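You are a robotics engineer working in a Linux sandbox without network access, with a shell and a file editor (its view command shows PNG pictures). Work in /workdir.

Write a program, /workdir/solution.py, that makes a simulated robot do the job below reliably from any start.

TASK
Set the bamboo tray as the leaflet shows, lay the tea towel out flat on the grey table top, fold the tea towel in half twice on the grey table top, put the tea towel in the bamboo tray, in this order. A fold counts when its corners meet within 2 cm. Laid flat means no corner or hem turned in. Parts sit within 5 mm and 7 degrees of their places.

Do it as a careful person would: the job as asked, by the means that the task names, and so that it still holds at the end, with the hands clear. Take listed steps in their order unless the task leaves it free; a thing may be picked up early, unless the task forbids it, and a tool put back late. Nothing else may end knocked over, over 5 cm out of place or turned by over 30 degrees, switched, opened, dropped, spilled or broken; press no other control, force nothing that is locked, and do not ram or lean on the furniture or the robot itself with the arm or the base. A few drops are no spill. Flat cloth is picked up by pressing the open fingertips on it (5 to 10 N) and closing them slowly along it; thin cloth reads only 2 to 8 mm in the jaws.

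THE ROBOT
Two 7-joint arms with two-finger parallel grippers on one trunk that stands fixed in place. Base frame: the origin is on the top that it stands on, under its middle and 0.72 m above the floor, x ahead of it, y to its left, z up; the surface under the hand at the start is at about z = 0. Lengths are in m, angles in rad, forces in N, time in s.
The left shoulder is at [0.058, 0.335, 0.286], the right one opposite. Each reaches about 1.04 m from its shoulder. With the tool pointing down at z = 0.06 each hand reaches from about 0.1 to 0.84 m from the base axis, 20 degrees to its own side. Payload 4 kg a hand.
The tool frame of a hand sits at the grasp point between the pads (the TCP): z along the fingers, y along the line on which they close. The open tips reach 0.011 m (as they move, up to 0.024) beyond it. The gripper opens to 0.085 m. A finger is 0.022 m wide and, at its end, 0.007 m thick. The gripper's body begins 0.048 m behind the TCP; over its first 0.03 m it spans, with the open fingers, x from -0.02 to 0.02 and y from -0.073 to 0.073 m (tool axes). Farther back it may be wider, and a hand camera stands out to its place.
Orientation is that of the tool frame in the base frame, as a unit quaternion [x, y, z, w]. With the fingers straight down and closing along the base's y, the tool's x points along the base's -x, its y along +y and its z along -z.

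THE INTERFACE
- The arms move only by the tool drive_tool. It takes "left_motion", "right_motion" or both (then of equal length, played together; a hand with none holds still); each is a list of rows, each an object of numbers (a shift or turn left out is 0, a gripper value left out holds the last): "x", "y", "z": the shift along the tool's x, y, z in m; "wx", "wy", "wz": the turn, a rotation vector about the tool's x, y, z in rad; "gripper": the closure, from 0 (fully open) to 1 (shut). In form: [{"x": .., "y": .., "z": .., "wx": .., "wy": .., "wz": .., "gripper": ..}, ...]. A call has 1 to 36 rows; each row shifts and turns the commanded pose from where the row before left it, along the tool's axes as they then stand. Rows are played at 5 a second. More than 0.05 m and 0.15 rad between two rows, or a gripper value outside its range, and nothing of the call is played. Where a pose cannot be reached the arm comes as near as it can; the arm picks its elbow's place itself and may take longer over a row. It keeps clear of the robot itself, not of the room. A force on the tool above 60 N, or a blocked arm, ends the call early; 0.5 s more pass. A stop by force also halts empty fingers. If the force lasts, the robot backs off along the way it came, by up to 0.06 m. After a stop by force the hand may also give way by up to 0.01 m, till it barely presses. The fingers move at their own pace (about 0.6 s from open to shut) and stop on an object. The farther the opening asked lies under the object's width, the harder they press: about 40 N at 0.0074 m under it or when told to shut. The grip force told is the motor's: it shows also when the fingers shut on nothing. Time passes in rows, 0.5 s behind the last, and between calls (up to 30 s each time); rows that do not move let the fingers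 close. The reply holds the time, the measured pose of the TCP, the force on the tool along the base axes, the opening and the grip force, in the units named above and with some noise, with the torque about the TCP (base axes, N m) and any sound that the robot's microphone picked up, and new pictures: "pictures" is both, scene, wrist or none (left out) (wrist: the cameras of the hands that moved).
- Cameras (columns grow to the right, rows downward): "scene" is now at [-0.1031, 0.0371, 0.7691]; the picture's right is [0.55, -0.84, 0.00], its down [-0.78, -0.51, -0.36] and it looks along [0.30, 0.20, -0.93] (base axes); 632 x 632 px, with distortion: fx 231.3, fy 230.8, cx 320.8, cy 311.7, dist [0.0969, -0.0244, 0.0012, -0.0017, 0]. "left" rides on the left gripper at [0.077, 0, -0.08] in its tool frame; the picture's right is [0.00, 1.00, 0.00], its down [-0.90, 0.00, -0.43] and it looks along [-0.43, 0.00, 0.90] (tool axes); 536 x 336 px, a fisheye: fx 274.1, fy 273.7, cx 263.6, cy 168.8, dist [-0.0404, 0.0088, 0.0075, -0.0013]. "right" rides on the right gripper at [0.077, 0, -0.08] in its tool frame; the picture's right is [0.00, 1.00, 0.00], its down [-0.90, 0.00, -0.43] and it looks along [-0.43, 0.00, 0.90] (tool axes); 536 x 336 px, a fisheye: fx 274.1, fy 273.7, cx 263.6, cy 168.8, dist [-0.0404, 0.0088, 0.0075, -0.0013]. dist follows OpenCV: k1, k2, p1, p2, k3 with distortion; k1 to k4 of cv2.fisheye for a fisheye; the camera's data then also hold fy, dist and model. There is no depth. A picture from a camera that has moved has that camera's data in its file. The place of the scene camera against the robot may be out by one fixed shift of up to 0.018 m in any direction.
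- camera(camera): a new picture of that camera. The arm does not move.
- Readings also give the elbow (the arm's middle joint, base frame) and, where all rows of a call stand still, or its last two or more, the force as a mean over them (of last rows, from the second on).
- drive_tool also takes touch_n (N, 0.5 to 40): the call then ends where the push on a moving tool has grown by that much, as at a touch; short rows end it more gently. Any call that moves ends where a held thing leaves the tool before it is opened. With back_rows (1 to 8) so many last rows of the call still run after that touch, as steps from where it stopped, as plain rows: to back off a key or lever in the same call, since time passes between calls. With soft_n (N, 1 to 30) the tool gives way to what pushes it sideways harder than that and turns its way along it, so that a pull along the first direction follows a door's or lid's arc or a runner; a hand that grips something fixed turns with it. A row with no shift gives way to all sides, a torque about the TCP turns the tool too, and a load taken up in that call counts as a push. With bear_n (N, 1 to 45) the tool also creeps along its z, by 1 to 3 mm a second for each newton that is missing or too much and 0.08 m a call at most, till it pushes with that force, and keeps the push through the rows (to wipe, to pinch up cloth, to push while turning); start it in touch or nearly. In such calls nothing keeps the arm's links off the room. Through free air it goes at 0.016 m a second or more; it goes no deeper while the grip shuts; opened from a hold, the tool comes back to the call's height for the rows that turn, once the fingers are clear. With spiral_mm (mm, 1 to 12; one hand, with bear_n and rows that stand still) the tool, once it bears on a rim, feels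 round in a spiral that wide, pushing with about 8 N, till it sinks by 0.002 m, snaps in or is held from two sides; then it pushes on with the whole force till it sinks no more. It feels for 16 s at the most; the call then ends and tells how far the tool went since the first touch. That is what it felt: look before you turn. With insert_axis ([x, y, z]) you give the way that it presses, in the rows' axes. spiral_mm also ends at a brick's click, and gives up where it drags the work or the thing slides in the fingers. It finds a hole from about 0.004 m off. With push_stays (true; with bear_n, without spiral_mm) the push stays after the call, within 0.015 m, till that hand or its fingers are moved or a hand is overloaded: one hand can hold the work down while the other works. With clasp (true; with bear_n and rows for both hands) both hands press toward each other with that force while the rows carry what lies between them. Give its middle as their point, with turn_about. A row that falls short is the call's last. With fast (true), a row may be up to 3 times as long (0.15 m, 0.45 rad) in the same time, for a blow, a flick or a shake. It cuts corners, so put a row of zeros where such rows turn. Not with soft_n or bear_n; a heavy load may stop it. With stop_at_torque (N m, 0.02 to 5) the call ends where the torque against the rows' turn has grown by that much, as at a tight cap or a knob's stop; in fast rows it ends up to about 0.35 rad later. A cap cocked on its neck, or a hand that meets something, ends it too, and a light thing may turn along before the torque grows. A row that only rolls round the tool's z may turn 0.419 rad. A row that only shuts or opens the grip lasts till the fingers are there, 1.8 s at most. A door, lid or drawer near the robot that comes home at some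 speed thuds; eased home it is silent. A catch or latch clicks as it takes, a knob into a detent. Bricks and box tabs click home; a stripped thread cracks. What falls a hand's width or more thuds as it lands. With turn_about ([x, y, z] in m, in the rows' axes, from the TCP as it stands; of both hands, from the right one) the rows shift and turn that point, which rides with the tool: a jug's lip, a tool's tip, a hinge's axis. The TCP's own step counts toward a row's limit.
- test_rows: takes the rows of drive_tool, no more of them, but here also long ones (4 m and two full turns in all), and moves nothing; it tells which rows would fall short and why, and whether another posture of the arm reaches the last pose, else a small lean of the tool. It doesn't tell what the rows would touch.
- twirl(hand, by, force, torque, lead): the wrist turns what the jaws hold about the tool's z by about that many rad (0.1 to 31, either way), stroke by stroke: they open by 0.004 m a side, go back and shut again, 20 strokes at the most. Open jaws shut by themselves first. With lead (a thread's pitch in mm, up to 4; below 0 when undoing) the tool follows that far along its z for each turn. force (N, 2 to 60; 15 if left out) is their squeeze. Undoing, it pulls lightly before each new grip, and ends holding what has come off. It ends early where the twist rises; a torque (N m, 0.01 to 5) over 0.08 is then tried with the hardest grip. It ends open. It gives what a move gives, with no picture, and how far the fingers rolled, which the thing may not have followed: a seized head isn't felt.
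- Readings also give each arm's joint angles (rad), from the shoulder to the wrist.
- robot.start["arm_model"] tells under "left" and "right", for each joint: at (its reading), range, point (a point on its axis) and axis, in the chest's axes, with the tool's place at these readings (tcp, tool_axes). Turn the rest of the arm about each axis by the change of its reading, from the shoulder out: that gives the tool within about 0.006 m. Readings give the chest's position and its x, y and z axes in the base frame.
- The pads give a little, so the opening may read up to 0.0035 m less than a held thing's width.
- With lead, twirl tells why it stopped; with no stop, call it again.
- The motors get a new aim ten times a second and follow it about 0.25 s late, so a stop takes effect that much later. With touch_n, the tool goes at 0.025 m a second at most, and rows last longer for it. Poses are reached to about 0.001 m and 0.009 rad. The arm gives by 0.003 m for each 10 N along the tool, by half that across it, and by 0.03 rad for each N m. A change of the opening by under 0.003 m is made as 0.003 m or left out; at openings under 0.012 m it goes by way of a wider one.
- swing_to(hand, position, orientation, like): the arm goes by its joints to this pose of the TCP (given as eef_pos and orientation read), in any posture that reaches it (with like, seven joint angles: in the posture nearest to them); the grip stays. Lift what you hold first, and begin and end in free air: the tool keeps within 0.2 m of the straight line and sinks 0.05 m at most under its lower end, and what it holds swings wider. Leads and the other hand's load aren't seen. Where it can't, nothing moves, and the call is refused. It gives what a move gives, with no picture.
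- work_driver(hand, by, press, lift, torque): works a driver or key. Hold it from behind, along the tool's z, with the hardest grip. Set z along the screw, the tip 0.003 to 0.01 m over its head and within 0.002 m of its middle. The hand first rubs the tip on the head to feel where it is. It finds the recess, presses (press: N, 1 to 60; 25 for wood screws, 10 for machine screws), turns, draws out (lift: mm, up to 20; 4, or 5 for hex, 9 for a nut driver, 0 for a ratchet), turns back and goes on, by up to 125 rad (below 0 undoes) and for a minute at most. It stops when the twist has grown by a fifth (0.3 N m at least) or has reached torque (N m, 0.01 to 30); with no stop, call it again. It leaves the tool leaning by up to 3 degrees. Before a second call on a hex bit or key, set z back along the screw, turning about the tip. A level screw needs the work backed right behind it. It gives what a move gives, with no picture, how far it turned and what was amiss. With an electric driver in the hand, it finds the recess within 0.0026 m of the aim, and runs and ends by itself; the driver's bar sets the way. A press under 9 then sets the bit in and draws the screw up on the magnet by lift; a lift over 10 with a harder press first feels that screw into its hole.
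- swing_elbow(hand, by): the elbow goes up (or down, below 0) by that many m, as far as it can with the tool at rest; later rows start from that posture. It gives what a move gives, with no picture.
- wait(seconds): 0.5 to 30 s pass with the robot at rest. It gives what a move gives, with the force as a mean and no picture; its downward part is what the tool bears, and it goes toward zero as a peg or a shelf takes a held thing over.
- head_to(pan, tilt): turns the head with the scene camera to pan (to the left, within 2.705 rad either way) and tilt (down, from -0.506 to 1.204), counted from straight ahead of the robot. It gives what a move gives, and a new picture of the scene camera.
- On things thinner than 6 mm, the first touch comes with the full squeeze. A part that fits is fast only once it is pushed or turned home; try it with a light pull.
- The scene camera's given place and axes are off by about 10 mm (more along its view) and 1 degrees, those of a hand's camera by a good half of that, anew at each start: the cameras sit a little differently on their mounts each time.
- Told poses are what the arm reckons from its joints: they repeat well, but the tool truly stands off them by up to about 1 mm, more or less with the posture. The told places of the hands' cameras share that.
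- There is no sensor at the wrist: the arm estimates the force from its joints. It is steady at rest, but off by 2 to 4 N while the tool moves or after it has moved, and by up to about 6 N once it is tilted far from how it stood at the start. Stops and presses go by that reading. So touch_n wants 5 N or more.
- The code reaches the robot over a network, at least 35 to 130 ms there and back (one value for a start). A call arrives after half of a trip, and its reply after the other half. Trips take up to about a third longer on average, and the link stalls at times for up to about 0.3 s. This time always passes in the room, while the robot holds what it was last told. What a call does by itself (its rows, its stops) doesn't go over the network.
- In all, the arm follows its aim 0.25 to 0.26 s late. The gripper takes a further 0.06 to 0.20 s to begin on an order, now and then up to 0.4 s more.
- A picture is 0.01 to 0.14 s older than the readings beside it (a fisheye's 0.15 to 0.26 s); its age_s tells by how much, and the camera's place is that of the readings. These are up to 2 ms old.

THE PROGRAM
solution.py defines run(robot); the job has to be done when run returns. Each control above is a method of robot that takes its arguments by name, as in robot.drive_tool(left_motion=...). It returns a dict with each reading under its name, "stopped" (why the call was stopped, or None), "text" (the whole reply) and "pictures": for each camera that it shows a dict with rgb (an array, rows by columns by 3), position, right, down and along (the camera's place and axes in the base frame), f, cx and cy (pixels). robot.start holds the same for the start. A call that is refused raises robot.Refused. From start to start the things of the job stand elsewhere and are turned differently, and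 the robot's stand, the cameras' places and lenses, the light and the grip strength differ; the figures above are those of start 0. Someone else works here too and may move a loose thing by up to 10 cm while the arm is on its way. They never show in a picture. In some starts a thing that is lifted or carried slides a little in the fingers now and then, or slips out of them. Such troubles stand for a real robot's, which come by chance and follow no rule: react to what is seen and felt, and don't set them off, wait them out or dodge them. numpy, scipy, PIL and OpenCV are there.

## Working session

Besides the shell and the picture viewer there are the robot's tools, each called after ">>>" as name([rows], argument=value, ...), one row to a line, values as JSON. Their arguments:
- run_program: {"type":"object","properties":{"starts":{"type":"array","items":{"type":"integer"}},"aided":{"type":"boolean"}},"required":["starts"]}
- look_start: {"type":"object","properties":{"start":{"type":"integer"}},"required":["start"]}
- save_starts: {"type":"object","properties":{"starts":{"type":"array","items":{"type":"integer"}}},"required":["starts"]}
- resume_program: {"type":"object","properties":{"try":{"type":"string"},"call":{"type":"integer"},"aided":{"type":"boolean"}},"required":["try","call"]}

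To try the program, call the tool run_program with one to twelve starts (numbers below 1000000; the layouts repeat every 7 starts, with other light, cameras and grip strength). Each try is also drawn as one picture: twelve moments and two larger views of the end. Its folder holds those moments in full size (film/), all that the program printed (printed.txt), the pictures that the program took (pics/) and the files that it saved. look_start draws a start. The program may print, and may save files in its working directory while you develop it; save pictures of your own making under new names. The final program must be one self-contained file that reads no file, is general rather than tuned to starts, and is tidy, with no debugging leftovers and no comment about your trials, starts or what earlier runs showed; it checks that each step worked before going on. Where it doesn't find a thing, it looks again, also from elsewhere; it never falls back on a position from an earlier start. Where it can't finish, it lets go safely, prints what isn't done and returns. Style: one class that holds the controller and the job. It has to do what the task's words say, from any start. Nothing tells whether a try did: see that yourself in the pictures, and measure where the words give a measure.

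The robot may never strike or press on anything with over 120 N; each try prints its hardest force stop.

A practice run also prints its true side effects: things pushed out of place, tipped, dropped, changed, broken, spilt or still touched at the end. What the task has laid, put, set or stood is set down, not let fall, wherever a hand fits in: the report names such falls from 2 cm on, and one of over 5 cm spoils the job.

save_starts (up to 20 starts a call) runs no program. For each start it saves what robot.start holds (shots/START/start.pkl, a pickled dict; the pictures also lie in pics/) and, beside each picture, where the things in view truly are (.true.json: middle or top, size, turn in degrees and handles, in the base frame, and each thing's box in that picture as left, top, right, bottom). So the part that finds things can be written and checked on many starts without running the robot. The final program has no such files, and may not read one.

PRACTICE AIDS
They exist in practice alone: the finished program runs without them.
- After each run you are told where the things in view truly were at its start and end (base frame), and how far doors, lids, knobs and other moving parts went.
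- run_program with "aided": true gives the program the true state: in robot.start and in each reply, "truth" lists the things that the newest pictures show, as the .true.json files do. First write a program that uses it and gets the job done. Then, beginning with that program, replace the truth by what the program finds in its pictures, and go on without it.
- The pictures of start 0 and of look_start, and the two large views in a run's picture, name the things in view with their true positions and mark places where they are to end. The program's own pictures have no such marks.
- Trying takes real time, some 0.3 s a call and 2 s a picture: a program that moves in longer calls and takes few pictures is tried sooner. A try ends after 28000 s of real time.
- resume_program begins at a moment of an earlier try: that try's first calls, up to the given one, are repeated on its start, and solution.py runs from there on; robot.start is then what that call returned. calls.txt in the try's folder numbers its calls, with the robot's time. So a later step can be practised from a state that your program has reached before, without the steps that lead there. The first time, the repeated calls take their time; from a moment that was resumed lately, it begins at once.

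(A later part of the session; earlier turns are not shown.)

```bash
cd /workdir; cat src/00_head.py src/05_init.py src/10_motion.py src/20_camera.py src/40_board.py
```

```text
"""Sets a tea tasting tray as its leaflet shows, then spreads, folds and stows the tea towel.

A pose is [x, y, z, yaw, lean_x, lean_y] in the base frame: the fingers point down, the hand's
camera stands out toward yaw, and the fingertips are tipped along the lean vector (rad).
"""
from itertools import combinations, takewhile

import cv2
import numpy as np
from scipy import ndimage
from scipy.optimize import least_squares
from scipy.sparse.csgraph import connected_components
from scipy.spatial.transform import Rotation

UP = np.array([0.0, 0.0, 1.0])
HANDS = ("left", "right")


class TeaTrayJob:
    WRIST = 0.31

    # The tray in its own axes: half sides, heights, and the wells from the largest to the smallest.
    TRAY = np.array([0.13, 0.16])
    RIM, BLOCK, FLOOR = 0.024, 0.018, 0.006
    WELLS = np.array([[-0.0931, 0.1155], [-0.0143, 0.1155], [0.0534, 0.1155], [0.1063, 0.1155]])
    WELL_RADII = (0.0288, 0.0208, 0.0167, 0.0116)
    RECESS = np.array([0.0, -0.041])
    BOARD = np.array([0.115, 0.075])

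    # The parts in the leaflet's order. A part is known by the circles (rings) that it shows at the
    # height rim; it is gripped with the fingertips depth below its top, and ends with its foot at seat.
    PARTS = {
        "cup": dict(height=0.062, rim=0.062, rings=(0.0283, 0.024), grip=0.055, depth=0.03, well=0, seat=0.006),
        "infuser": dict(height=0.052, rim=0.052, rings=(0.029, 0.0272), grip=0.058, depth=0.013, well=0, seat=0.026,
                        into="cup"),
        "lid": dict(height=0.029, rim=0.011, rings=(0.0293,), grip=0.0156, depth=0.014, well=0, seat=0.071,
                    into="infuser"),
        "bowl": dict(height=0.042, rim=0.042, rings=(0.029, 0.026), grip=0.0565, depth=0.018, well=1, seat=0.006,
                     tint=(-1.0, 2.0, -1.0)),
        "jar": dict(height=0.052, rim=0.051, rings=(0.015,), grip=0.031, depth=0.026, well=2, seat=0.006),
        "timer": dict(height=0.072, rim=0.072, rings=(0.0108,), grip=0.022, depth=0.028, well=3, seat=0.006,
                      tint=(-0.5, 0.0, 0.5)),
    }

    # The towel's stripes cross in a lattice of this pitch and count, and run on to a hem by one of these margins.
    PITCH, LATTICE, MARGINS = 0.04, (9, 7), np.array([0.0145, 0.026])
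    # The pixel of the towel's maps, and the openings for a pinch at a hem and for one amid the cloth.
    PIXEL, PINCH, WIDE = 0.002, 0.038, 0.055

    def __init__(self, robot):
        self.robot = robot
        self.state = robot.start
        self.arms = robot.start["arm_model"]
        self.mounts = {camera: np.zeros(6) for camera in HANDS + ("scene",)}
        self.edge = None
        self.tray = None
        self.board = None
        self.board_home = None
        self.loose = {}
        self.placed = []
        self.head = None
        self.deeper = 0.0
        self.slack = 0.0
        self.backward = False
        self.random = np.random.default_rng(0)

    # ------------------------------------------------------------------ geometry

    @staticmethod
    def wrap(angle):
        return (angle + np.pi) % (2 * np.pi) - np.pi

    @staticmethod
    def heading(angle):
        return np.stack([np.cos(angle), np.sin(angle)], -1)

    @staticmethod
    def bearing(vector):
        return np.arctan2(vector[..., 1], vector[..., 0])

    @staticmethod
    def turned(points, angle):
        c, s = np.cos(angle), np.sin(angle)
        return np.asarray(points, float) @ np.array([[c, s], [-s, c]])

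    @staticmethod
    def lifted(points, z):
        points = np.asarray(points, float)
        return np.concatenate([points, np.broadcast_to(z, points.shape[:-1])[..., None]], -1)

    @staticmethod
    def pose(xy, z, yaw, lean=(0.0, 0.0)):
        return np.array([xy[0], xy[1], z, yaw, lean[0], lean[1]], float)

    @staticmethod
    def raised(pose, by):
        return pose + [0, 0, by, 0, 0, 0]

    @staticmethod
    def tool_axes(pose):
        c, s = np.cos(pose[3]), np.sin(pose[3])
        upright = np.array([[c, s, 0], [s, -c, 0], [0, 0, -1]])
        return Rotation.from_rotvec([pose[5], -pose[4], 0]).as_matrix() @ upright

    @staticmethod
    def tip_reach(width):
        """How far the fingertips stand out beyond the TCP at this opening."""
        return 0.024 - 0.013 * (width / 0.085) ** 2.6

    # ------------------------------------------------------------------ arms

    def here(self, hand):
        axes = Rotation.from_quat(self.state[hand + "_orientation"]).as_matrix()
        lean = axes[:2, 2] / np.sinc(np.arccos(np.clip(-axes[2, 2], -1, 1)) / np.pi)
        upright = Rotation.from_rotvec([-lean[1], lean[0], 0]).as_matrix() @ axes
        return np.r_[self.state[hand + "_eef_pos"], self.bearing(upright[:, 0]), lean]

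    def width(self, hand):
        return self.state[hand + "_width"]

    def foot(self, hand):
        """Where the arm stands on the table."""
        return np.add(self.arms[hand]["point"][0], self.state["chest position"])[:2]

    def outward(self, hand, pose):
        """The bearing of the wrist from the arm's foot."""
        return self.bearing(pose[:2] - self.WRIST * self.tool_axes(pose)[:2, 2] - self.foot(hand))

    def forward_kinematics(self, hand, joints):
        arm = self.arms[hand]
        turn, shift = np.eye(3), np.array(self.state["chest position"], float)
        points, axes = [], []
        for point, axis, rest, angle in zip(arm["point"], arm["axis"], arm["at"], joints):
            points.append(turn @ point + shift)
            axes.append(turn @ axis)
            turn = turn @ cv2.Rodrigues(np.multiply(axis, angle - rest))[0]
            shift = points[-1] - turn @ point
        return turn @ arm["tcp"] + shift, turn @ np.transpose(arm["tool_axes"]), np.array(points), np.array(axes)

    def posture(self, hand, pose):
        """Joint angles that reach the pose with the elbow up, or None."""
        sense, out = self.arms[hand]["axis"][0][2], self.outward(hand, pose)
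        joints = np.array([sense * out, 0.6, 0, 1.5, 0, 1.0, sense * self.wrap(pose[3] - out)])
        low, high = np.transpose(self.arms[hand]["range"])
        wanted = self.tool_axes(pose)
        for _ in range(30):
            tcp, tool, points, axes = self.forward_kinematics(hand, joints)
            error = np.r_[pose[:3] - tcp, 0.3 * Rotation.from_matrix(wanted @ tool.T).as_rotvec()]
            if np.linalg.norm(error) < 1e-3:
                return joints
            jacobian = np.vstack([np.cross(axes, tcp - points).T, 0.3 * axes.T])
            jacobian[:, 2] = 0
            joints += jacobian.T @ np.linalg.solve(jacobian @ jacobian.T + 1e-3 * np.eye(6), error)
            joints = np.clip(joints, low + 0.03, high - 0.03)
        return None

    def reachable(self, hand, pose, level=False):
        """The pose, leaned as little as the arm needs to reach it; if level, both fingertips stay equally high."""
        away = self.heading(self.bearing(pose[:2] - self.foot(hand)))
        if np.linalg.norm(pose[:2] - self.foot(hand)) < 0.35:
            away = -away
        if level:
            away = self.heading(pose[3]) * np.sign(away @ self.heading(pose[3]))
        for lean in np.arange(0, 0.3 if level else 1.1, 0.04):
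            leaned = pose + np.r_[0, 0, 0, 0, lean * away]
            if self.posture(hand, leaned) is not None:
                return leaned
        return pose

    def unwound(self, hand, poses):
        """The present pose and the given ones, with yaws that keep the last joint off its stops."""
        path = [self.here(hand)]
        out = self.outward(hand, path[0])
        joint = self.arms[hand]["axis"][0][2] * self.state[hand + "_joint angles"][6]
        twist = joint + self.wrap(path[0][3] - out - joint)
        for pose in poses:
            new_out = self.outward(hand, pose)
            new_twist = self.wrap(pose[3] - new_out)
            path.append(np.r_[pose[:3], path[-1][3] + new_twist - twist + self.wrap(new_out - out), pose[4:]])
            out, twist = new_out, new_twist

    def drive(self, rows, **options):
        """Plays rows for one hand or both; False if the robot stopped early."""
        for first in range(0, len(next(iter(rows.values()))), 36):
            motion = {hand + "_motion": part[first:first + 36] for hand, part in rows.items()}
            self.state = self.robot.drive_tool(**motion, **options)
            if self.state["stopped"]:
                return False
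        return True

    def follow(self, ways, step=0.04, opening=None, gradually=False, **options):
        """Takes each hand in ways through its poses, in step with the other, by at most step a row."""
        paths = {hand: self.unwound(hand, poses) for hand, poses in ways.items()}
        legs = np.diff(list(paths.values()), axis=1)
        needed = np.maximum(np.linalg.norm(legs[..., :3], axis=-1) / step,
                            np.linalg.norm(legs[..., 3:], axis=-1) / min(0.13, 4 * step))
        counts = np.maximum(1, np.ceil(needed.max(0))).astype(int)
        rows = {}
        for hand, path in paths.items():
            poses = [path[0]]
            for start, end, count in zip(path, path[1:], counts):
                poses.extend(np.linspace(start, end, count + 1)[1:])
            rows[hand] = []
            for start, end in zip(poses, poses[1:]):
                axes = self.tool_axes(start)
                turn = Rotation.from_matrix(axes.T @ self.tool_axes(end)).as_rotvec()
                values = np.r_[axes.T @ (end - start)[:3], turn].tolist()
                rows[hand].append(dict(zip(("x", "y", "z", "wx", "wy", "wz"), values)))
            if opening is not None:
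                widths = np.linspace(self.width(hand), opening, len(poses) if gradually else 2)[1:]
                for row, width in zip(rows[hand], widths):
                    row["gripper"] = self.closure(width)
        return self.drive(rows, **options)

    def move(self, hand, *poses, **options):
        return self.follow({hand: poses}, **options)

    def miss(self, hand, pose):
        return np.linalg.norm(self.here(hand)[:3] - pose[:3])

    def swing(self, hand, pose):
        """Goes to a pose in free air by the joints, which also brings the elbow up."""
        joints = self.posture(hand, pose)
        if joints is None:
            return False
        try:
            self.state = self.robot.swing_to(
                hand=hand, position=pose[:3].tolist(), like=joints.tolist(),
                orientation=Rotation.from_matrix(self.tool_axes(pose)).as_quat().tolist())
        except self.robot.Refused:
            return False
        return self.miss(hand, pose) < 0.01

    @staticmethod
    def closure(opening):
        return float(np.clip(1 - opening / 0.085, 0, 1))

    def set_opening(self, hands, opening, rows=1):
        """Opens or shuts the fingers, the more slowly the more rows it is spread over."""
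        motion = {hand: [{"gripper": self.closure(width)}
                         for width in np.linspace(self.width(hand), opening, rows + 1)[1:]] for hand in hands}
        self.drive(motion)


    # ------------------------------------------------------------------ cameras

    def look(self, camera):
        """A picture taken once the arms have settled."""
        self.state = self.robot.wait(seconds=0.5)
        view = dict(self.robot.camera(camera=camera)["pictures"][camera], camera=camera)
        if camera in HANDS:
            view.update(pose=self.here(camera), width=self.width(camera))
        return view

    def viewpoint(self, hand, target, distance, yaw):
        """A pose within reach from which the hand's camera has the target in the middle of its free view."""
        away = self.heading(self.bearing(target[:2] - self.foot(hand)))
        if np.linalg.norm(target[:2] - self.foot(hand)) < 0.35:
            away = -away
        for tip in np.arange(0, 1.1, 0.06):
            pose = self.pose(target, 0, yaw, tip * away)
            pose[:3] = target - self.tool_axes(pose) @ [0.05 - 0.25 * distance, 0, distance]
            if self.posture(hand, pose) is not None:
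                break
        return pose

    def look_at(self, hand, target, distance, yaw):
        self.move(hand, self.viewpoint(hand, target, distance, yaw))
        return self.look(hand)

    def camera_frame(self, view, mount=None):
        mount = self.mounts[view["camera"]] if mount is None else mount
        axes = np.column_stack([view["right"], view["down"], view["along"]])
        return view["position"] + axes @ mount[:3], axes @ cv2.Rodrigues(mount[3:])[0]

    def project(self, view, points):
        position, axes = self.camera_frame(view)
        x, y, z = np.moveaxis((points - position) @ axes, -1, 0)
        k = view["dist"]
        if view["model"] == "fisheye":
            radius = np.hypot(x, y) + 1e-9
            angle = np.arctan2(radius, z)
            scale = angle * np.polyval([k[3], k[2], k[1], k[0], 1], angle ** 2) / radius
            a, b, outside = x * scale, y * scale, angle > 1.08
        else:
            x, y = x / np.maximum(z, 0.01), y / np.maximum(z, 0.01)
            square = x * x + y * y
            scale = np.polyval([k[4], k[1], k[0], 1], square)
            a = x * scale + 2 * k[2] * x * y + k[3] * (square + 2 * x * x)
            b = y * scale + 2 * k[3] * x * y + k[2] * (square + 2 * y * y)
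            outside = square > 3.5
        pixels = np.stack([view["f"] * a + view["cx"], view["fy"] * b + view["cy"]], -1)
        return np.where(outside[..., None], -99.0, pixels)

    def unhidden(self, view):
        """The picture as floats, blank (NaN) where the camera's own fingers stand in it."""
        picture = view["rgb"].astype(np.float32)
        if view["camera"] in HANDS:
            gap, tip = view["width"] / 2, self.tip_reach(view["width"])
            links = [(0.0125, gap - 0.001, gap + 0.009, tip + 0.001), (0.0125, gap - 0.001, gap + 0.016, tip - 0.038),
                     (0.021, 0.7 * gap - 0.008, 0.6 * gap + 0.042, -0.042), (0.021, 0, 0.07, -0.056)]
            hidden = np.zeros(picture.shape[:2], np.uint8)
            for side in (-1, 1):
                for pair in zip(links, links[1:]):
                    box = np.array([[x, side * y, z] for half, *ys, z in pair for x in (-half, half) for y in ys])
                    pixels = self.project(view, view["pose"][:3] + box @ self.tool_axes(view["pose"]).T)
                    cv2.fillConvexPoly(hidden, cv2.convexHull(pixels[pixels[:, 0] > -99].astype(np.int32)), 1)
            picture[hidden > 0] = np.nan
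        return picture

    def sample(self, view, points):
        """The colours that the picture shows at a two-dimensional array of points; NaN where it shows none."""
        pixels = self.project(view, points).astype(np.float32)
        return cv2.remap(self.unhidden(view), pixels, None, cv2.INTER_LINEAR, borderValue=(np.nan,) * 3)

    @staticmethod
    def grid(centre, half, pitch):
        """Points round the centre, with x growing along the columns and y along the rows."""
        steps = np.arange(-round(half / pitch), round(half / pitch) + 1) * pitch
        return np.stack(np.meshgrid(steps, steps), -1) + centre[:2]

    @staticmethod
    def brightness(colours):
        return colours.mean(-1) / (np.nansum(colours) / (np.isfinite(colours).sum() + 1) + 1)

    @staticmethod
    def warmth(colours):
        return (colours[..., 0] - colours[..., 2]) / (colours.sum(-1) + 20)

    def edge_points(self, view, shade, points, normals, reach):
        """Where the shade rises most steeply along each normal, and whether that is a clear edge."""
        steps = np.linspace(-reach, reach, 41)
        normals = self.lifted(normals, 0)
        profiles = shade(self.sample(view, points[:, None] + steps[:, None] * normals[:, None]))
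        slopes = ndimage.gaussian_filter1d(profiles, max(1, 0.016 / reach), axis=1, order=1, mode="nearest")
        seen = np.isfinite(slopes).all(1)
        slopes = np.nan_to_num(slopes)
        best = slopes[:, 1:-1].argmax(1) + 1
        before, peak, after = (slopes[np.arange(len(points)), best + k] for k in (-1, 0, 1))
        shifts = steps[best] + np.clip((before - after) / (2 * (before - 2 * peak + after) - 1e-9), -1, 1) * reach / 20
        return points + shifts[:, None] * normals, seen & (peak > 0.001) & (peak > before) & (peak > after)

    @staticmethod
    def outlines(mask):
        return cv2.findContours(mask.astype(np.uint8), cv2.RETR_EXTERNAL, cv2.CHAIN_APPROX_NONE)[0]

    def best_rectangle(self, mask, points, size):
        """Middle and turn (x, y, yaw) of the patch in the mask that is a rectangle of these half sides, or None."""
        best, least = None, 0.022
        for outline in self.outlines(ndimage.binary_opening(mask, iterations=2)):
            corners = points[outline[:, 0, 1], outline[:, 0, 0]].astype(np.float32)
            middle, sides, turn = cv2.minAreaRect(corners)
            for halves, quarter in ((sides, 0), (sides[::-1], 90)):
                error = np.abs(np.divide(halves, 2) - size).max()
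                if error < least and cv2.contourArea(cv2.convexHull(corners)) > 0.75 * sides[0] * sides[1]:
                    best, least = np.r_[middle, np.radians(turn + quarter)], error
        return best

    # ------------------------------------------------------------------ the parts board

    def slide(self, start, way, force):
        """Sets the right hand's open fingertips on something flat and takes it along through the way's poses."""
        self.move("right", self.raised(start, 0.1), self.raised(start, 0.04), opening=0.085)
        self.move("right", start, step=0.004, touch_n=5)
        self.drive({"right": [{}, {}]}, bear_n=force)
        z = self.here("right")[2]
        self.move("right", *(self.pose(pose, z, pose[3]) for pose in way), step=0.02, bear_n=force)
        self.rise("right", 0.07)

    def find_board(self, expected):
        """The middle and turn of the empty board, which is darker and browner than the table."""
        for distance, turn in ((0.25, -1.4), (0.33, -0.6), (0.33, 0.6)):
            target = self.spot(max(self.on_table(expected)[0], 0.12), 0.14)
            view = self.look_at("right", self.lifted(target, 0), distance, self.edge[0] + turn)
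            points = self.grid(target, 0.36, 0.002)
            colours = self.sample(view, self.lifted(points, self.FLOOR))
            warmth = self.warmth(colours) - self.warmth(self.table_colour(view))
            board = self.best_rectangle((warmth > 0.045) & (warmth < 0.16), points, self.BOARD)
            if board is not None:
                return np.r_[board[:2], self.edge[0] + self.wrap(2 * (board[2] - self.edge[0])) / 2]
        raise RuntimeError("the parts board was not found")

    def move_board(self, goal):
        """Slides the board to the goal (x, y, yaw), by its end that is farther from the robot."""
        for _ in range(4):
            start, end = (self.pose(place[:2] + 0.07 * self.heading(place[2]), 0, place[2]) for place in (self.board, goal))
            self.slide(start, [end], 12)
            self.board = self.find_board(goal)
            self.note('board',self.board,goal)
            if np.linalg.norm(self.board[:2] - goal[:2]) < 0.02 and abs(self.board[2] - goal[2]) < 0.2:
                return
        raise RuntimeError("the parts board could not be slid")
```

```bash
cd /workdir; cat src/25_table.py src/30_tray.py src/35_rings.py
```

```text
    # ------------------------------------------------------------------ the table

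    def spot(self, along, inward):
        """The point so far along the table's free edge, counted from the robot, and so far in from that edge."""
        return self.turned(np.stack([along, np.add(inward, self.edge[1])], -1), self.edge[0])

    def on_table(self, points):
        """The inverse of spot."""
        return self.turned(np.asarray(points)[..., :2], -self.edge[0]) - [0, self.edge[1]]

    def over(self, along, inward, z, yaw=0.0, lean=0.0, toward=0.0):
        """A pose given on the table, with its angles in degrees from the free edge's direction."""
        yaw, toward = self.edge[0] + np.radians([yaw, toward])
        return self.pose(self.spot(along, inward), z, yaw, np.radians(lean) * self.heading(toward))

    def spot_edge(self, view):
        """Finds the table's free edge roughly: the longest straight step to the dark floor, on the robot's right."""
        points = self.grid(np.array([0.45, 0.0]), 0.6, 0.005)
        shade = self.brightness(self.sample(view, self.lifted(points, 0)))
        slopes = np.nan_to_num(np.stack([ndimage.gaussian_filter(shade, 1, order=o) for o in ((0, 1), (1, 0))], -1))
        lines = []
        for angle in np.radians(np.arange(0, 90, 0.5)):
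            inward = self.heading(angle + np.pi / 2)
            votes, bounds = np.histogram(points @ inward, 50, (-0.7, -0.2), weights=np.tanh(10 * slopes @ inward))
            lines.append((votes.max(), angle, bounds[votes.argmax()] + 0.005))
        self.edge = np.array(max(lines)[1:])
        return max(lines)[0] > 100

    def fit_edge(self, views):
        """Measures the free edge closely; False if it doesn't show as a straight line."""
        along = np.arange(0.1, 0.7, 0.01)
        normals = np.tile(self.heading(self.edge[0] + np.pi / 2), (len(along), 1))
        for reach in (0.06, 0.008):
            points = self.lifted(self.spot(along, 0 * along), 0)
            edges = [self.edge_points(view, self.brightness, points, normals, reach) for view in views]
            found = np.vstack([places[clear, :2] for places, clear in edges])
            if len(found) < 20:
                return False
            fit = least_squares(lambda edge: found @ self.heading(edge[0] + np.pi / 2) - edge[1], self.edge,
                                loss="cauchy", f_scale=reach / 8)
            self.edge = fit.x
        return np.median(np.abs(fit.fun)) < 0.002

    def table_colour(self, view):
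        """The colour that the grey table top has in this picture."""
        along, inward = np.meshgrid(np.arange(-0.1, 0.95, 0.01), np.arange(0.01, 0.46, 0.01))
        colours = self.sample(view, self.lifted(self.spot(along, inward), 0)).reshape(-1, 3)
        colours = colours[np.isfinite(colours).all(1)]
        warmth = self.warmth(colours)
        return np.median(colours[warmth <= np.percentile(warmth, 25) + 0.01], axis=0)

    # ------------------------------------------------------------------ the tray

    def on_tray(self, points, tray=None):
        tray = self.tray if tray is None else tray
        return tray[:2] + self.turned(points, tray[2])

    def spot_tray(self, view):
        """Finds the tray roughly by its colour, and its end with the wells by their shade."""
        points = self.grid(np.array([0.65, 0.3]), 0.55, 0.003)
        warmth = self.warmth(self.sample(view, self.lifted(points, 0.012)))
        for least in (0.15, 0.09, 0.05):
            tray = self.best_rectangle(warmth - np.nanpercentile(warmth, 30) > least, points, self.TRAY)
            if tray is not None:
                break
        else:
            return False

        def likeness(candidate):
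            if self.tray is not None:
                return np.cos(candidate[2] - self.tray[2])
            return sum(self.ring_scores([view], self.on_tray(well, candidate), 0.012, self.BLOCK, [radius])[1].max()
                       for well, radius in zip(self.WELLS, self.WELL_RADII))

        self.tray = max((tray, tray + [0, 0, np.pi]), key=likeness)
        return True

    def tray_edges(self, view, reach, wells):
        """Edges of the tray's outline and of the given wells: tray points, normals, camera rays and weights."""
        position, axes = self.camera_frame(view)
        eye = self.turned(position[:2] - self.tray[:2], -self.tray[2])
        features = []
        for normal in self.heading(np.arange(4) * np.pi / 2):
            side = normal * self.TRAY + np.outer(np.linspace(-0.9, 0.9, 25), self.turned(normal, np.pi / 2) * self.TRAY)
            top = np.where(side[:, 1] > 0.07, self.BLOCK, self.RIM) * ((eye - side) @ normal < 0)
            features.append((side, top, np.tile(normal, (25, 1)), lambda colours: -self.warmth(colours), 0.15))
        circle = self.heading(np.arange(40) * np.pi / 20)
        for well in wells:
            features.append((self.WELLS[well] + self.WELL_RADII[well] * circle, self.BLOCK, circle, self.brightness, 1))
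        edges = []
        for points, z, normals, shade, weight in features:
            found, clear = self.edge_points(view, shade, self.lifted(self.on_tray(points), z),
                                            self.turned(normals, self.tray[2]), reach)
            weights = weight / np.linalg.norm(found - position, axis=1)
            edges.append(np.column_stack([self.lifted(points, z), normals, (found - position) @ axes, weights])[clear])
        return np.split(np.vstack(edges), [3, 5, 8], axis=1)

    def fit_tray(self, views, wells, calibrate=False):
        """Fits the tray's place, and if asked the camera's mount, to its edges; False if they don't agree."""
        camera = views[0]["camera"]

        def misses(values, edges):
            parts = []
            for view, (points, normals, rays, weights) in zip(views, edges):
                position, axes = self.camera_frame(view, values[3:] if calibrate else None)
                rays = rays @ axes.T
                found = position[:2] + rays[:, :2] * (points[:, 2:] - position[2]) / rays[:, 2:]
                offsets = self.turned(found - values[:2], -values[2]) - points[:, :2]
                parts.append((offsets * normals).sum(1) * weights[:, 0])
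            return np.concatenate(parts + [0.05 * values[3:]])

        for reach in (0.025, 0.012, 0.006, 0.004, 0.003):
            edges = [self.tray_edges(view, reach, wells if reach < 0.01 else ()) for view in views]
            if sum(len(points) for points, *_ in edges) < 25 * len(views):
                return False
            fit = least_squares(misses, np.r_[self.tray, self.mounts[camera] if calibrate else []], args=(edges,),
                                loss="soft_l1", f_scale=reach / 5)
            self.tray = fit.x[:3]
            if calibrate:
                self.mounts[camera] = fit.x[3:]
        return np.median(np.abs(fit.fun)) < 0.003

    def calibrate(self, hand, sights):
        """Finds how the hand's camera sits on its mount, from views of the empty wells."""
        for _ in range(3):
            self.swing(hand, self.viewpoint(hand, self.lifted(self.tray[:2], 0), 0.28, self.tray[2] - 0.3))
            if self.spot_tray(self.look(hand)):
                views = [self.look_at(hand, self.lifted(self.on_tray(target), self.BLOCK), distance, self.tray[2] + yaw)
                         for *target, distance, yaw in sights]
                if self.fit_tray(views, range(4), calibrate=True):
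                    return
            self.mounts[hand] = np.zeros(6)
            self.spot_tray(self.look("scene"))
        raise RuntimeError("the tray's wells could not be measured")

    def find_tray(self, wells=()):
        """Finds the tray anew from above."""
        for distance, turn in ((0.22, -1.2), (0.32, -0.3), (0.32, 1.0), (0.32, -2.0)):
            view = self.look_at("left", self.lifted(self.on_tray([0, 0.02]), 0), distance, self.edge[0] + turn)
            if self.spot_tray(view) and self.fit_tray([view], wells):
                return
        raise RuntimeError("the tray was not found")

    # ------------------------------------------------------------------ round parts

    def ring_scores(self, views, centre, reach, z, radii, tint=None):
        """Points round the centre, and for each how well circles about it at height z follow edges in all views."""
        pitch = 0.001
        margin = round(max(radii) / pitch) + 4
        points = self.grid(centre, reach + margin * pitch, pitch)
        offsets = self.grid(np.zeros(2), margin * pitch, pitch)
        ring = sum(np.exp(-0.5 * ((np.linalg.norm(offsets, axis=-1) - radius) / (0.8 * pitch)) ** 2) for radius in radii)
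        ring = (ring / ring.sum()).astype(np.float32)
        kernels = np.moveaxis(self.heading(2 * self.bearing(offsets)), -1, 0).astype(np.float32) * ring
        total, seen = 0, 0
        for view in views:
            colours = np.log(self.sample(view, self.lifted(points, z)) + 15)
            if tint is not None:
                colours = (colours @ np.float32(tint))[..., None]
            gx, gy = (ndimage.gaussian_filter(colours, (0.8, 0.8, 0), order=order) for order in ((0, 1, 0), (1, 0, 0)))
            energy = (gx * gx + gy * gy).sum(-1)
            strongest = ndimage.maximum_filter(np.nan_to_num(energy), 5)
            weight = 1 / (strongest + 0.03 * np.sqrt(strongest) + 1e-6)
            for part, kernel in zip((gx * gx - gy * gy, 2 * gx * gy), kernels):
                total = total + cv2.filter2D(np.nan_to_num(part.sum(-1) * weight), -1, kernel)
            seen = seen + cv2.filter2D(np.isfinite(energy).astype(np.float32), -1, ring)
        inner = np.s_[margin:-margin, margin:-margin]
        return points[inner], (total / np.maximum(seen, 0.6 * len(views)))[inner]

    @staticmethod
    def peak(points, scores):
        """The place and the height of the highest score."""
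        top = points.reshape(-1, 2)[scores.argmax()]
        weights = np.maximum(scores - 0.8 * scores.max(), 0) * (np.linalg.norm(points - top, axis=-1) < 0.003) + 1e-12
        return np.average(points, (0, 1), np.dstack([weights] * 2)), scores.max()

    def part_scores(self, views, name, foot, reach):
        part = self.PARTS[name]
        return self.ring_scores(views, foot, reach, foot[2] + part["rim"], part["rings"], part.get("tint"))

    def part_near(self, views, name, foot, reach=0.008):
        """Where the part's foot stands if that is close to the given place, else None."""
        place, score = self.peak(*self.part_scores(views, name, foot, reach))
        self.note('near',name,place-foot[:2],score)
        return np.r_[place, foot[2]] if score > 0.22 and np.abs(place - foot[:2]).max() < reach - 0.002 else None

    def seat_of(self, name):
        part = self.PARTS[name]
        return np.r_[self.on_tray(self.WELLS[part["well"]]), part["seat"]]

    def free_wells(self):
        return [well for well in range(4) if all(self.PARTS[name]["well"] != well for name in self.placed)]

    def standing(self):
        """The foot of each part that is known to stand somewhere."""
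        return {**self.loose, **{name: self.seat_of(name) for name in self.placed}}

    def find_parts(self, target, wanted):
        """Looks round the target from three sides for the parts that are not yet placed, the plainest first."""
        yaw = self.bearing(target - self.foot("left"))
        views = [self.look_at("left", self.lifted(target, 0.03), 0.24, yaw + turn) for turn in (1.4, 0, -1.4)]
        self.loose = {}
        for name in ("lid", "timer", "cup", "bowl", "jar", "infuser"):
            if name in self.placed:
                continue
            finds = []
            for z in (0.0, self.FLOOR):
                points, scores = self.part_scores(views, name, self.lifted(target, z), 0.2)
                for other, foot in self.standing().items():
                    apart = self.PARTS[name]["rings"][0] + self.PARTS[other]["rings"][0] - 0.012
                    scores[np.linalg.norm(points - foot[:2], axis=-1) < apart] = 0
                place, score = self.peak(points, scores)
                finds.append((score, *place, z))
            self.note('find',name,*max(finds))
            if max(finds)[0] > 0.25:
                self.loose[name] = np.array(max(finds)[1:])
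        return wanted in self.loose

    def search_parts(self, wanted, last_seen):
        """Finds the part: near where it was last seen, else anywhere on the free table."""
        others = [self.spot(along, inward) for along, inward in ((0.3, 0.14), (0.55, 0.2), (0.2, 0.3), (0.45, 0.3))]
        if not any(self.find_parts(target[:2], wanted) for target in [last_seen] + others):
            raise RuntimeError(f"the {wanted} was not found standing on the table")

    def hand_points(self, pose, width):
        """Points on the fingers, the gripper's body and its camera."""
        gap, tip = width / 2, self.tip_reach(width)
        slices = [(0.011, gap, tip), (0.011, gap + 0.007, tip), (0.011, gap + 0.016, tip - 0.038),
                  (0.02, 0.6 * gap + 0.042, -0.042), (0.02, 0.073, -0.05), (0.035, 0.035, -0.05), (0.035, 0, -0.05)]
        points = [[x, y, z] for half, out, z in slices for x in (-half, 0, half) for y in (-out, out)]
        points += [[x, y, -0.065] for x in (0.055, 0.08, 0.1) for y in (-0.022, 0, 0.022)]
        return pose[:3] + np.array(points) @ self.tool_axes(pose).T

    def clearance(self, points, but=()):
        """The least gap between the points and the tray's rim or a standing part."""
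        inside = np.abs(self.turned(points[:, :2] - self.tray[:2], -self.tray[2])) - self.TRAY
        gaps = [np.maximum(np.abs(inside.max(1) + 0.005) - 0.005, points[:, 2] - self.RIM)]
        for name, foot in self.standing().items():
            if name not in but:
                part = self.PARTS[name]
                apart = np.linalg.norm(points[:, :2] - foot[:2], axis=1)
                for radius, top in ((part["rings"][0], part["rim"] + 0.002), (part["grip"] / 2, part["height"])):
                    gaps.append(np.maximum(apart - radius, points[:, 2] - foot[2] - top))
        return np.min(gaps)

    def roomy_yaw(self, tcp, width, liked, but=()):
        """The yaw near the liked one that leaves the left hand the most room at this place."""
        def merit(turn):
            pose = self.pose(tcp, tcp[2], liked + turn)
            twist = abs(self.wrap(pose[3] - self.outward("left", pose)))
            return min(self.clearance(self.hand_points(pose, width), but), 0.012) - 0.002 * abs(turn) - (twist > 2.7)

        return liked + max(np.radians(np.arange(-180, 180, 10)), key=merit)

    def carrying_height(self, start, end):
        """How high a carried part's foot has to be to pass from start to end."""
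        way = np.linspace(start[:2], end[:2], 40)
        tops = [foot[2] + self.PARTS[other]["height"] for other, foot in self.standing().items()
                if np.linalg.norm(way - foot[:2], axis=1).min() < self.PARTS[other]["rings"][0] + 0.05]
        return max(tops + [self.RIM]) + 0.02

    def rise(self, hand, z):
        pose = self.here(hand)
        self.move(hand, self.reachable(hand, self.pose(pose, max(z, pose[2]), pose[3], pose[4:])), step=0.03)

    def pick_part(self, name):
        """Grips the part where it stands; gives its foot's place in the tool's axes, or None if it isn't held."""
        part, foot = self.PARTS[name], self.loose.pop(name)
        opening = min(0.085, part["grip"] + 0.024)
        above = part["height"] - part["depth"] + self.tip_reach(part["grip"])
        yaw = self.roomy_yaw(foot + above * UP, opening, self.tray[2] - 0.5)
        hover = self.pose(foot[:2] - 0.012 * self.heading(yaw), max(0.11, foot[2] + part["height"] + 0.055), yaw)
        self.rise("left", 0.15)
        self.move("left", self.pose(hover, 0.15, yaw), hover, opening=opening)
        foot = self.part_near([self.look("left")], name, foot)
        if foot is None:
            return None
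        self.move("left", self.pose(foot, hover[2] - 0.012, yaw))
        if not self.move("left", self.pose(foot, foot[2] + above, yaw), step=0.005, touch_n=7):
            return None
        self.set_opening(["left"], 0, rows=4)
        if not self.holds(name):
            self.set_opening(["left"], opening, rows=2)
            return None
        pose = self.here("left")
        return (foot - pose[:3]) @ self.tool_axes(pose) * [1, 0, 1]

    def holds(self, name):
        return abs(self.width("left") - self.PARTS[name]["grip"]) < 0.004

    def carry(self, held, yaw, *feet, **options):
        """Takes the foot of the held part through these places."""
        axes = self.tool_axes(self.pose((0, 0), 0, yaw))
        return self.move("left", *(np.r_[foot - axes @ held, yaw, 0, 0] for foot in feet), **options)

    def lower(self, held, yaw, foot):
        """Lowers the held part toward this place till it touches; gives how far above the place that was."""
        self.carry(held, yaw, foot - 0.006 * UP, step=0.002, touch_n=5)
        return self.here("left")[2] - held[2] - foot[2]

    def mouth_for(self, view, name):
        """Where the part is to enter its well or vessel, if that shows where it is expected."""
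        part, seat = self.PARTS[name], self.seat_of(name)
        if "into" in part:
            foot = self.part_near([view], part["into"], self.seat_of(part["into"]))
            if foot is None:
                return None
            return np.r_[foot[:2] + np.clip(seat - foot, -0.001, 0.001)[:2], foot[2] + self.PARTS[part["into"]]["height"]]
        place, score = self.peak(*self.ring_scores([view], seat, 0.008, self.BLOCK, [self.WELL_RADII[part["well"]]]))
        self.note('well',name,place-seat[:2],score)
        return np.r_[place, self.BLOCK] if score > 0.3 and np.abs(place - seat[:2]).max() < 0.006 else None

    def place_part(self, name, held):
        """Carries the held part to its seat and lets it go there; False if it was lost or would not go in."""
        part = self.PARTS[name]
        below = [other for other in self.placed if self.PARTS[other]["well"] == part["well"]]
        top = max([self.RIM] + [self.PARTS[other]["seat"] + self.PARTS[other]["height"] for other in below])
        for _ in range(3):
            seat = self.seat_of(name)
            yaw = self.roomy_yaw(seat + held[2] * UP, part["grip"] + 0.02, self.tray[2], below)
            beside = self.on_tray(self.WELLS[part["well"]] - [0.01, 0.085])
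            high = max(self.carrying_height(self.here("left"), beside), top + 0.02)
            self.rise("left", high + held[2])
            self.carry(held, yaw, self.lifted(beside, high), self.lifted(beside, top + 0.02), step=0.03)
            if not self.holds(name):
                return False
            mouth = self.mouth_for(self.look("left"), name)
            if mouth is not None:
                break
            self.find_tray()
        else:
            return False
        self.carry(held, yaw, self.lifted(mouth[:2], top + 0.02), mouth + 0.014 * UP, step=0.02)
        if not self.holds(name):
            return False
        allowed = 0.0035
        short = self.lower(held, yaw, self.lifted(mouth[:2], seat[2]))
        self.note('short',name,short)
        if allowed < short < mouth[2] - seat[2] + 0.006 and self.holds(name):
            self.drive({"left": [{}, {}]}, bear_n=8, spiral_mm=3)
            short = self.here("left")[2] - held[2] - seat[2]
            self.note('short',name,short,self.state['stopped'] or '')
        if not (-0.004 < short < allowed and self.holds(name)):
            return False
        self.set_opening(["left"], part["grip"] + 0.02, rows=3)
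        return True

    def set_aside(self, name, held):
        """Stands the held part on the flat floor of the tray's recess, where it can be gripped anew."""
        yaw, spot = self.here("left")[3], self.lifted(self.on_tray(self.RECESS), self.FLOOR)
        high = self.carrying_height(self.here("left"), spot)
        self.rise("left", high + held[2])
        self.carry(held, yaw, self.lifted(spot[:2], high), spot + 0.02 * UP, step=0.03)
        if self.holds(name):
            self.lower(held, yaw, spot - 0.006 * UP)
        self.set_opening(["left"], self.PARTS[name]["grip"] + 0.02, rows=3)

    def is_seated(self, name):
        """Looks at the part from close above, and at the tray from afar; a part beside its seat counts as loose."""
        part, seat, yaw = self.PARTS[name], self.seat_of(name), self.here("left")[3]
        high = max(0.135, seat[2] + part["height"] + 0.06)
        self.rise("left", high)
        for turn in (0, 1.5):
            facing = yaw - turn * np.sign(self.wrap(yaw - self.outward("left", self.here("left"))))
            self.move("left", self.pose(seat[:2] - 0.012 * self.heading(facing), high, facing), opening=0.085)
            view = self.look("left")
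            self.find_tray([well for well in self.free_wells() if well != part["well"]])
            seat = self.seat_of(name)
            foot = self.part_near([view], name, seat, 0.014)
            if foot is not None:
                self.loose[name] = foot
                if np.linalg.norm(foot - seat) < (0.0045 if "into" in part else 0.0036):
                    return True
        return False

    def set_part(self, name):
        """Sets the part in its place; one that has once gone astray may lean, and is first stood on a flat floor."""
        last_seen, astray = self.spot(0.3, 0.14), False
        for _ in range(8):
            if name not in self.loose:
                self.rise("left", 0.18)
                self.search_parts(name, last_seen)
            last_seen = self.loose[name]
            held = self.pick_part(name)
            if held is None:
                continue
            may_lean = astray and np.linalg.norm(last_seen[:2] - self.on_tray(self.RECESS)) > 0.04
            if not may_lean and self.place_part(name, held):
                if self.is_seated(name):
                    self.placed.append(name)
                    del self.loose[name]
                    return
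                last_seen = self.seat_of(name)
            else:
                if self.holds(name):
                    self.set_aside(name, held)
                last_seen = self.here("left")
                self.rise("left", 0.18)
                self.set_opening(["left"], 0.085)
            astray = True
        raise RuntimeError(f"the {name} could not be set in its place")

    def note(self, *a):
        if a[0] == 'held': self.held = a[1]; return
        log('NOTE', *[x if isinstance(x, str) else r3(x, 4) for x in a])

    def mark(self, tag):
        mark(self, tag)
```

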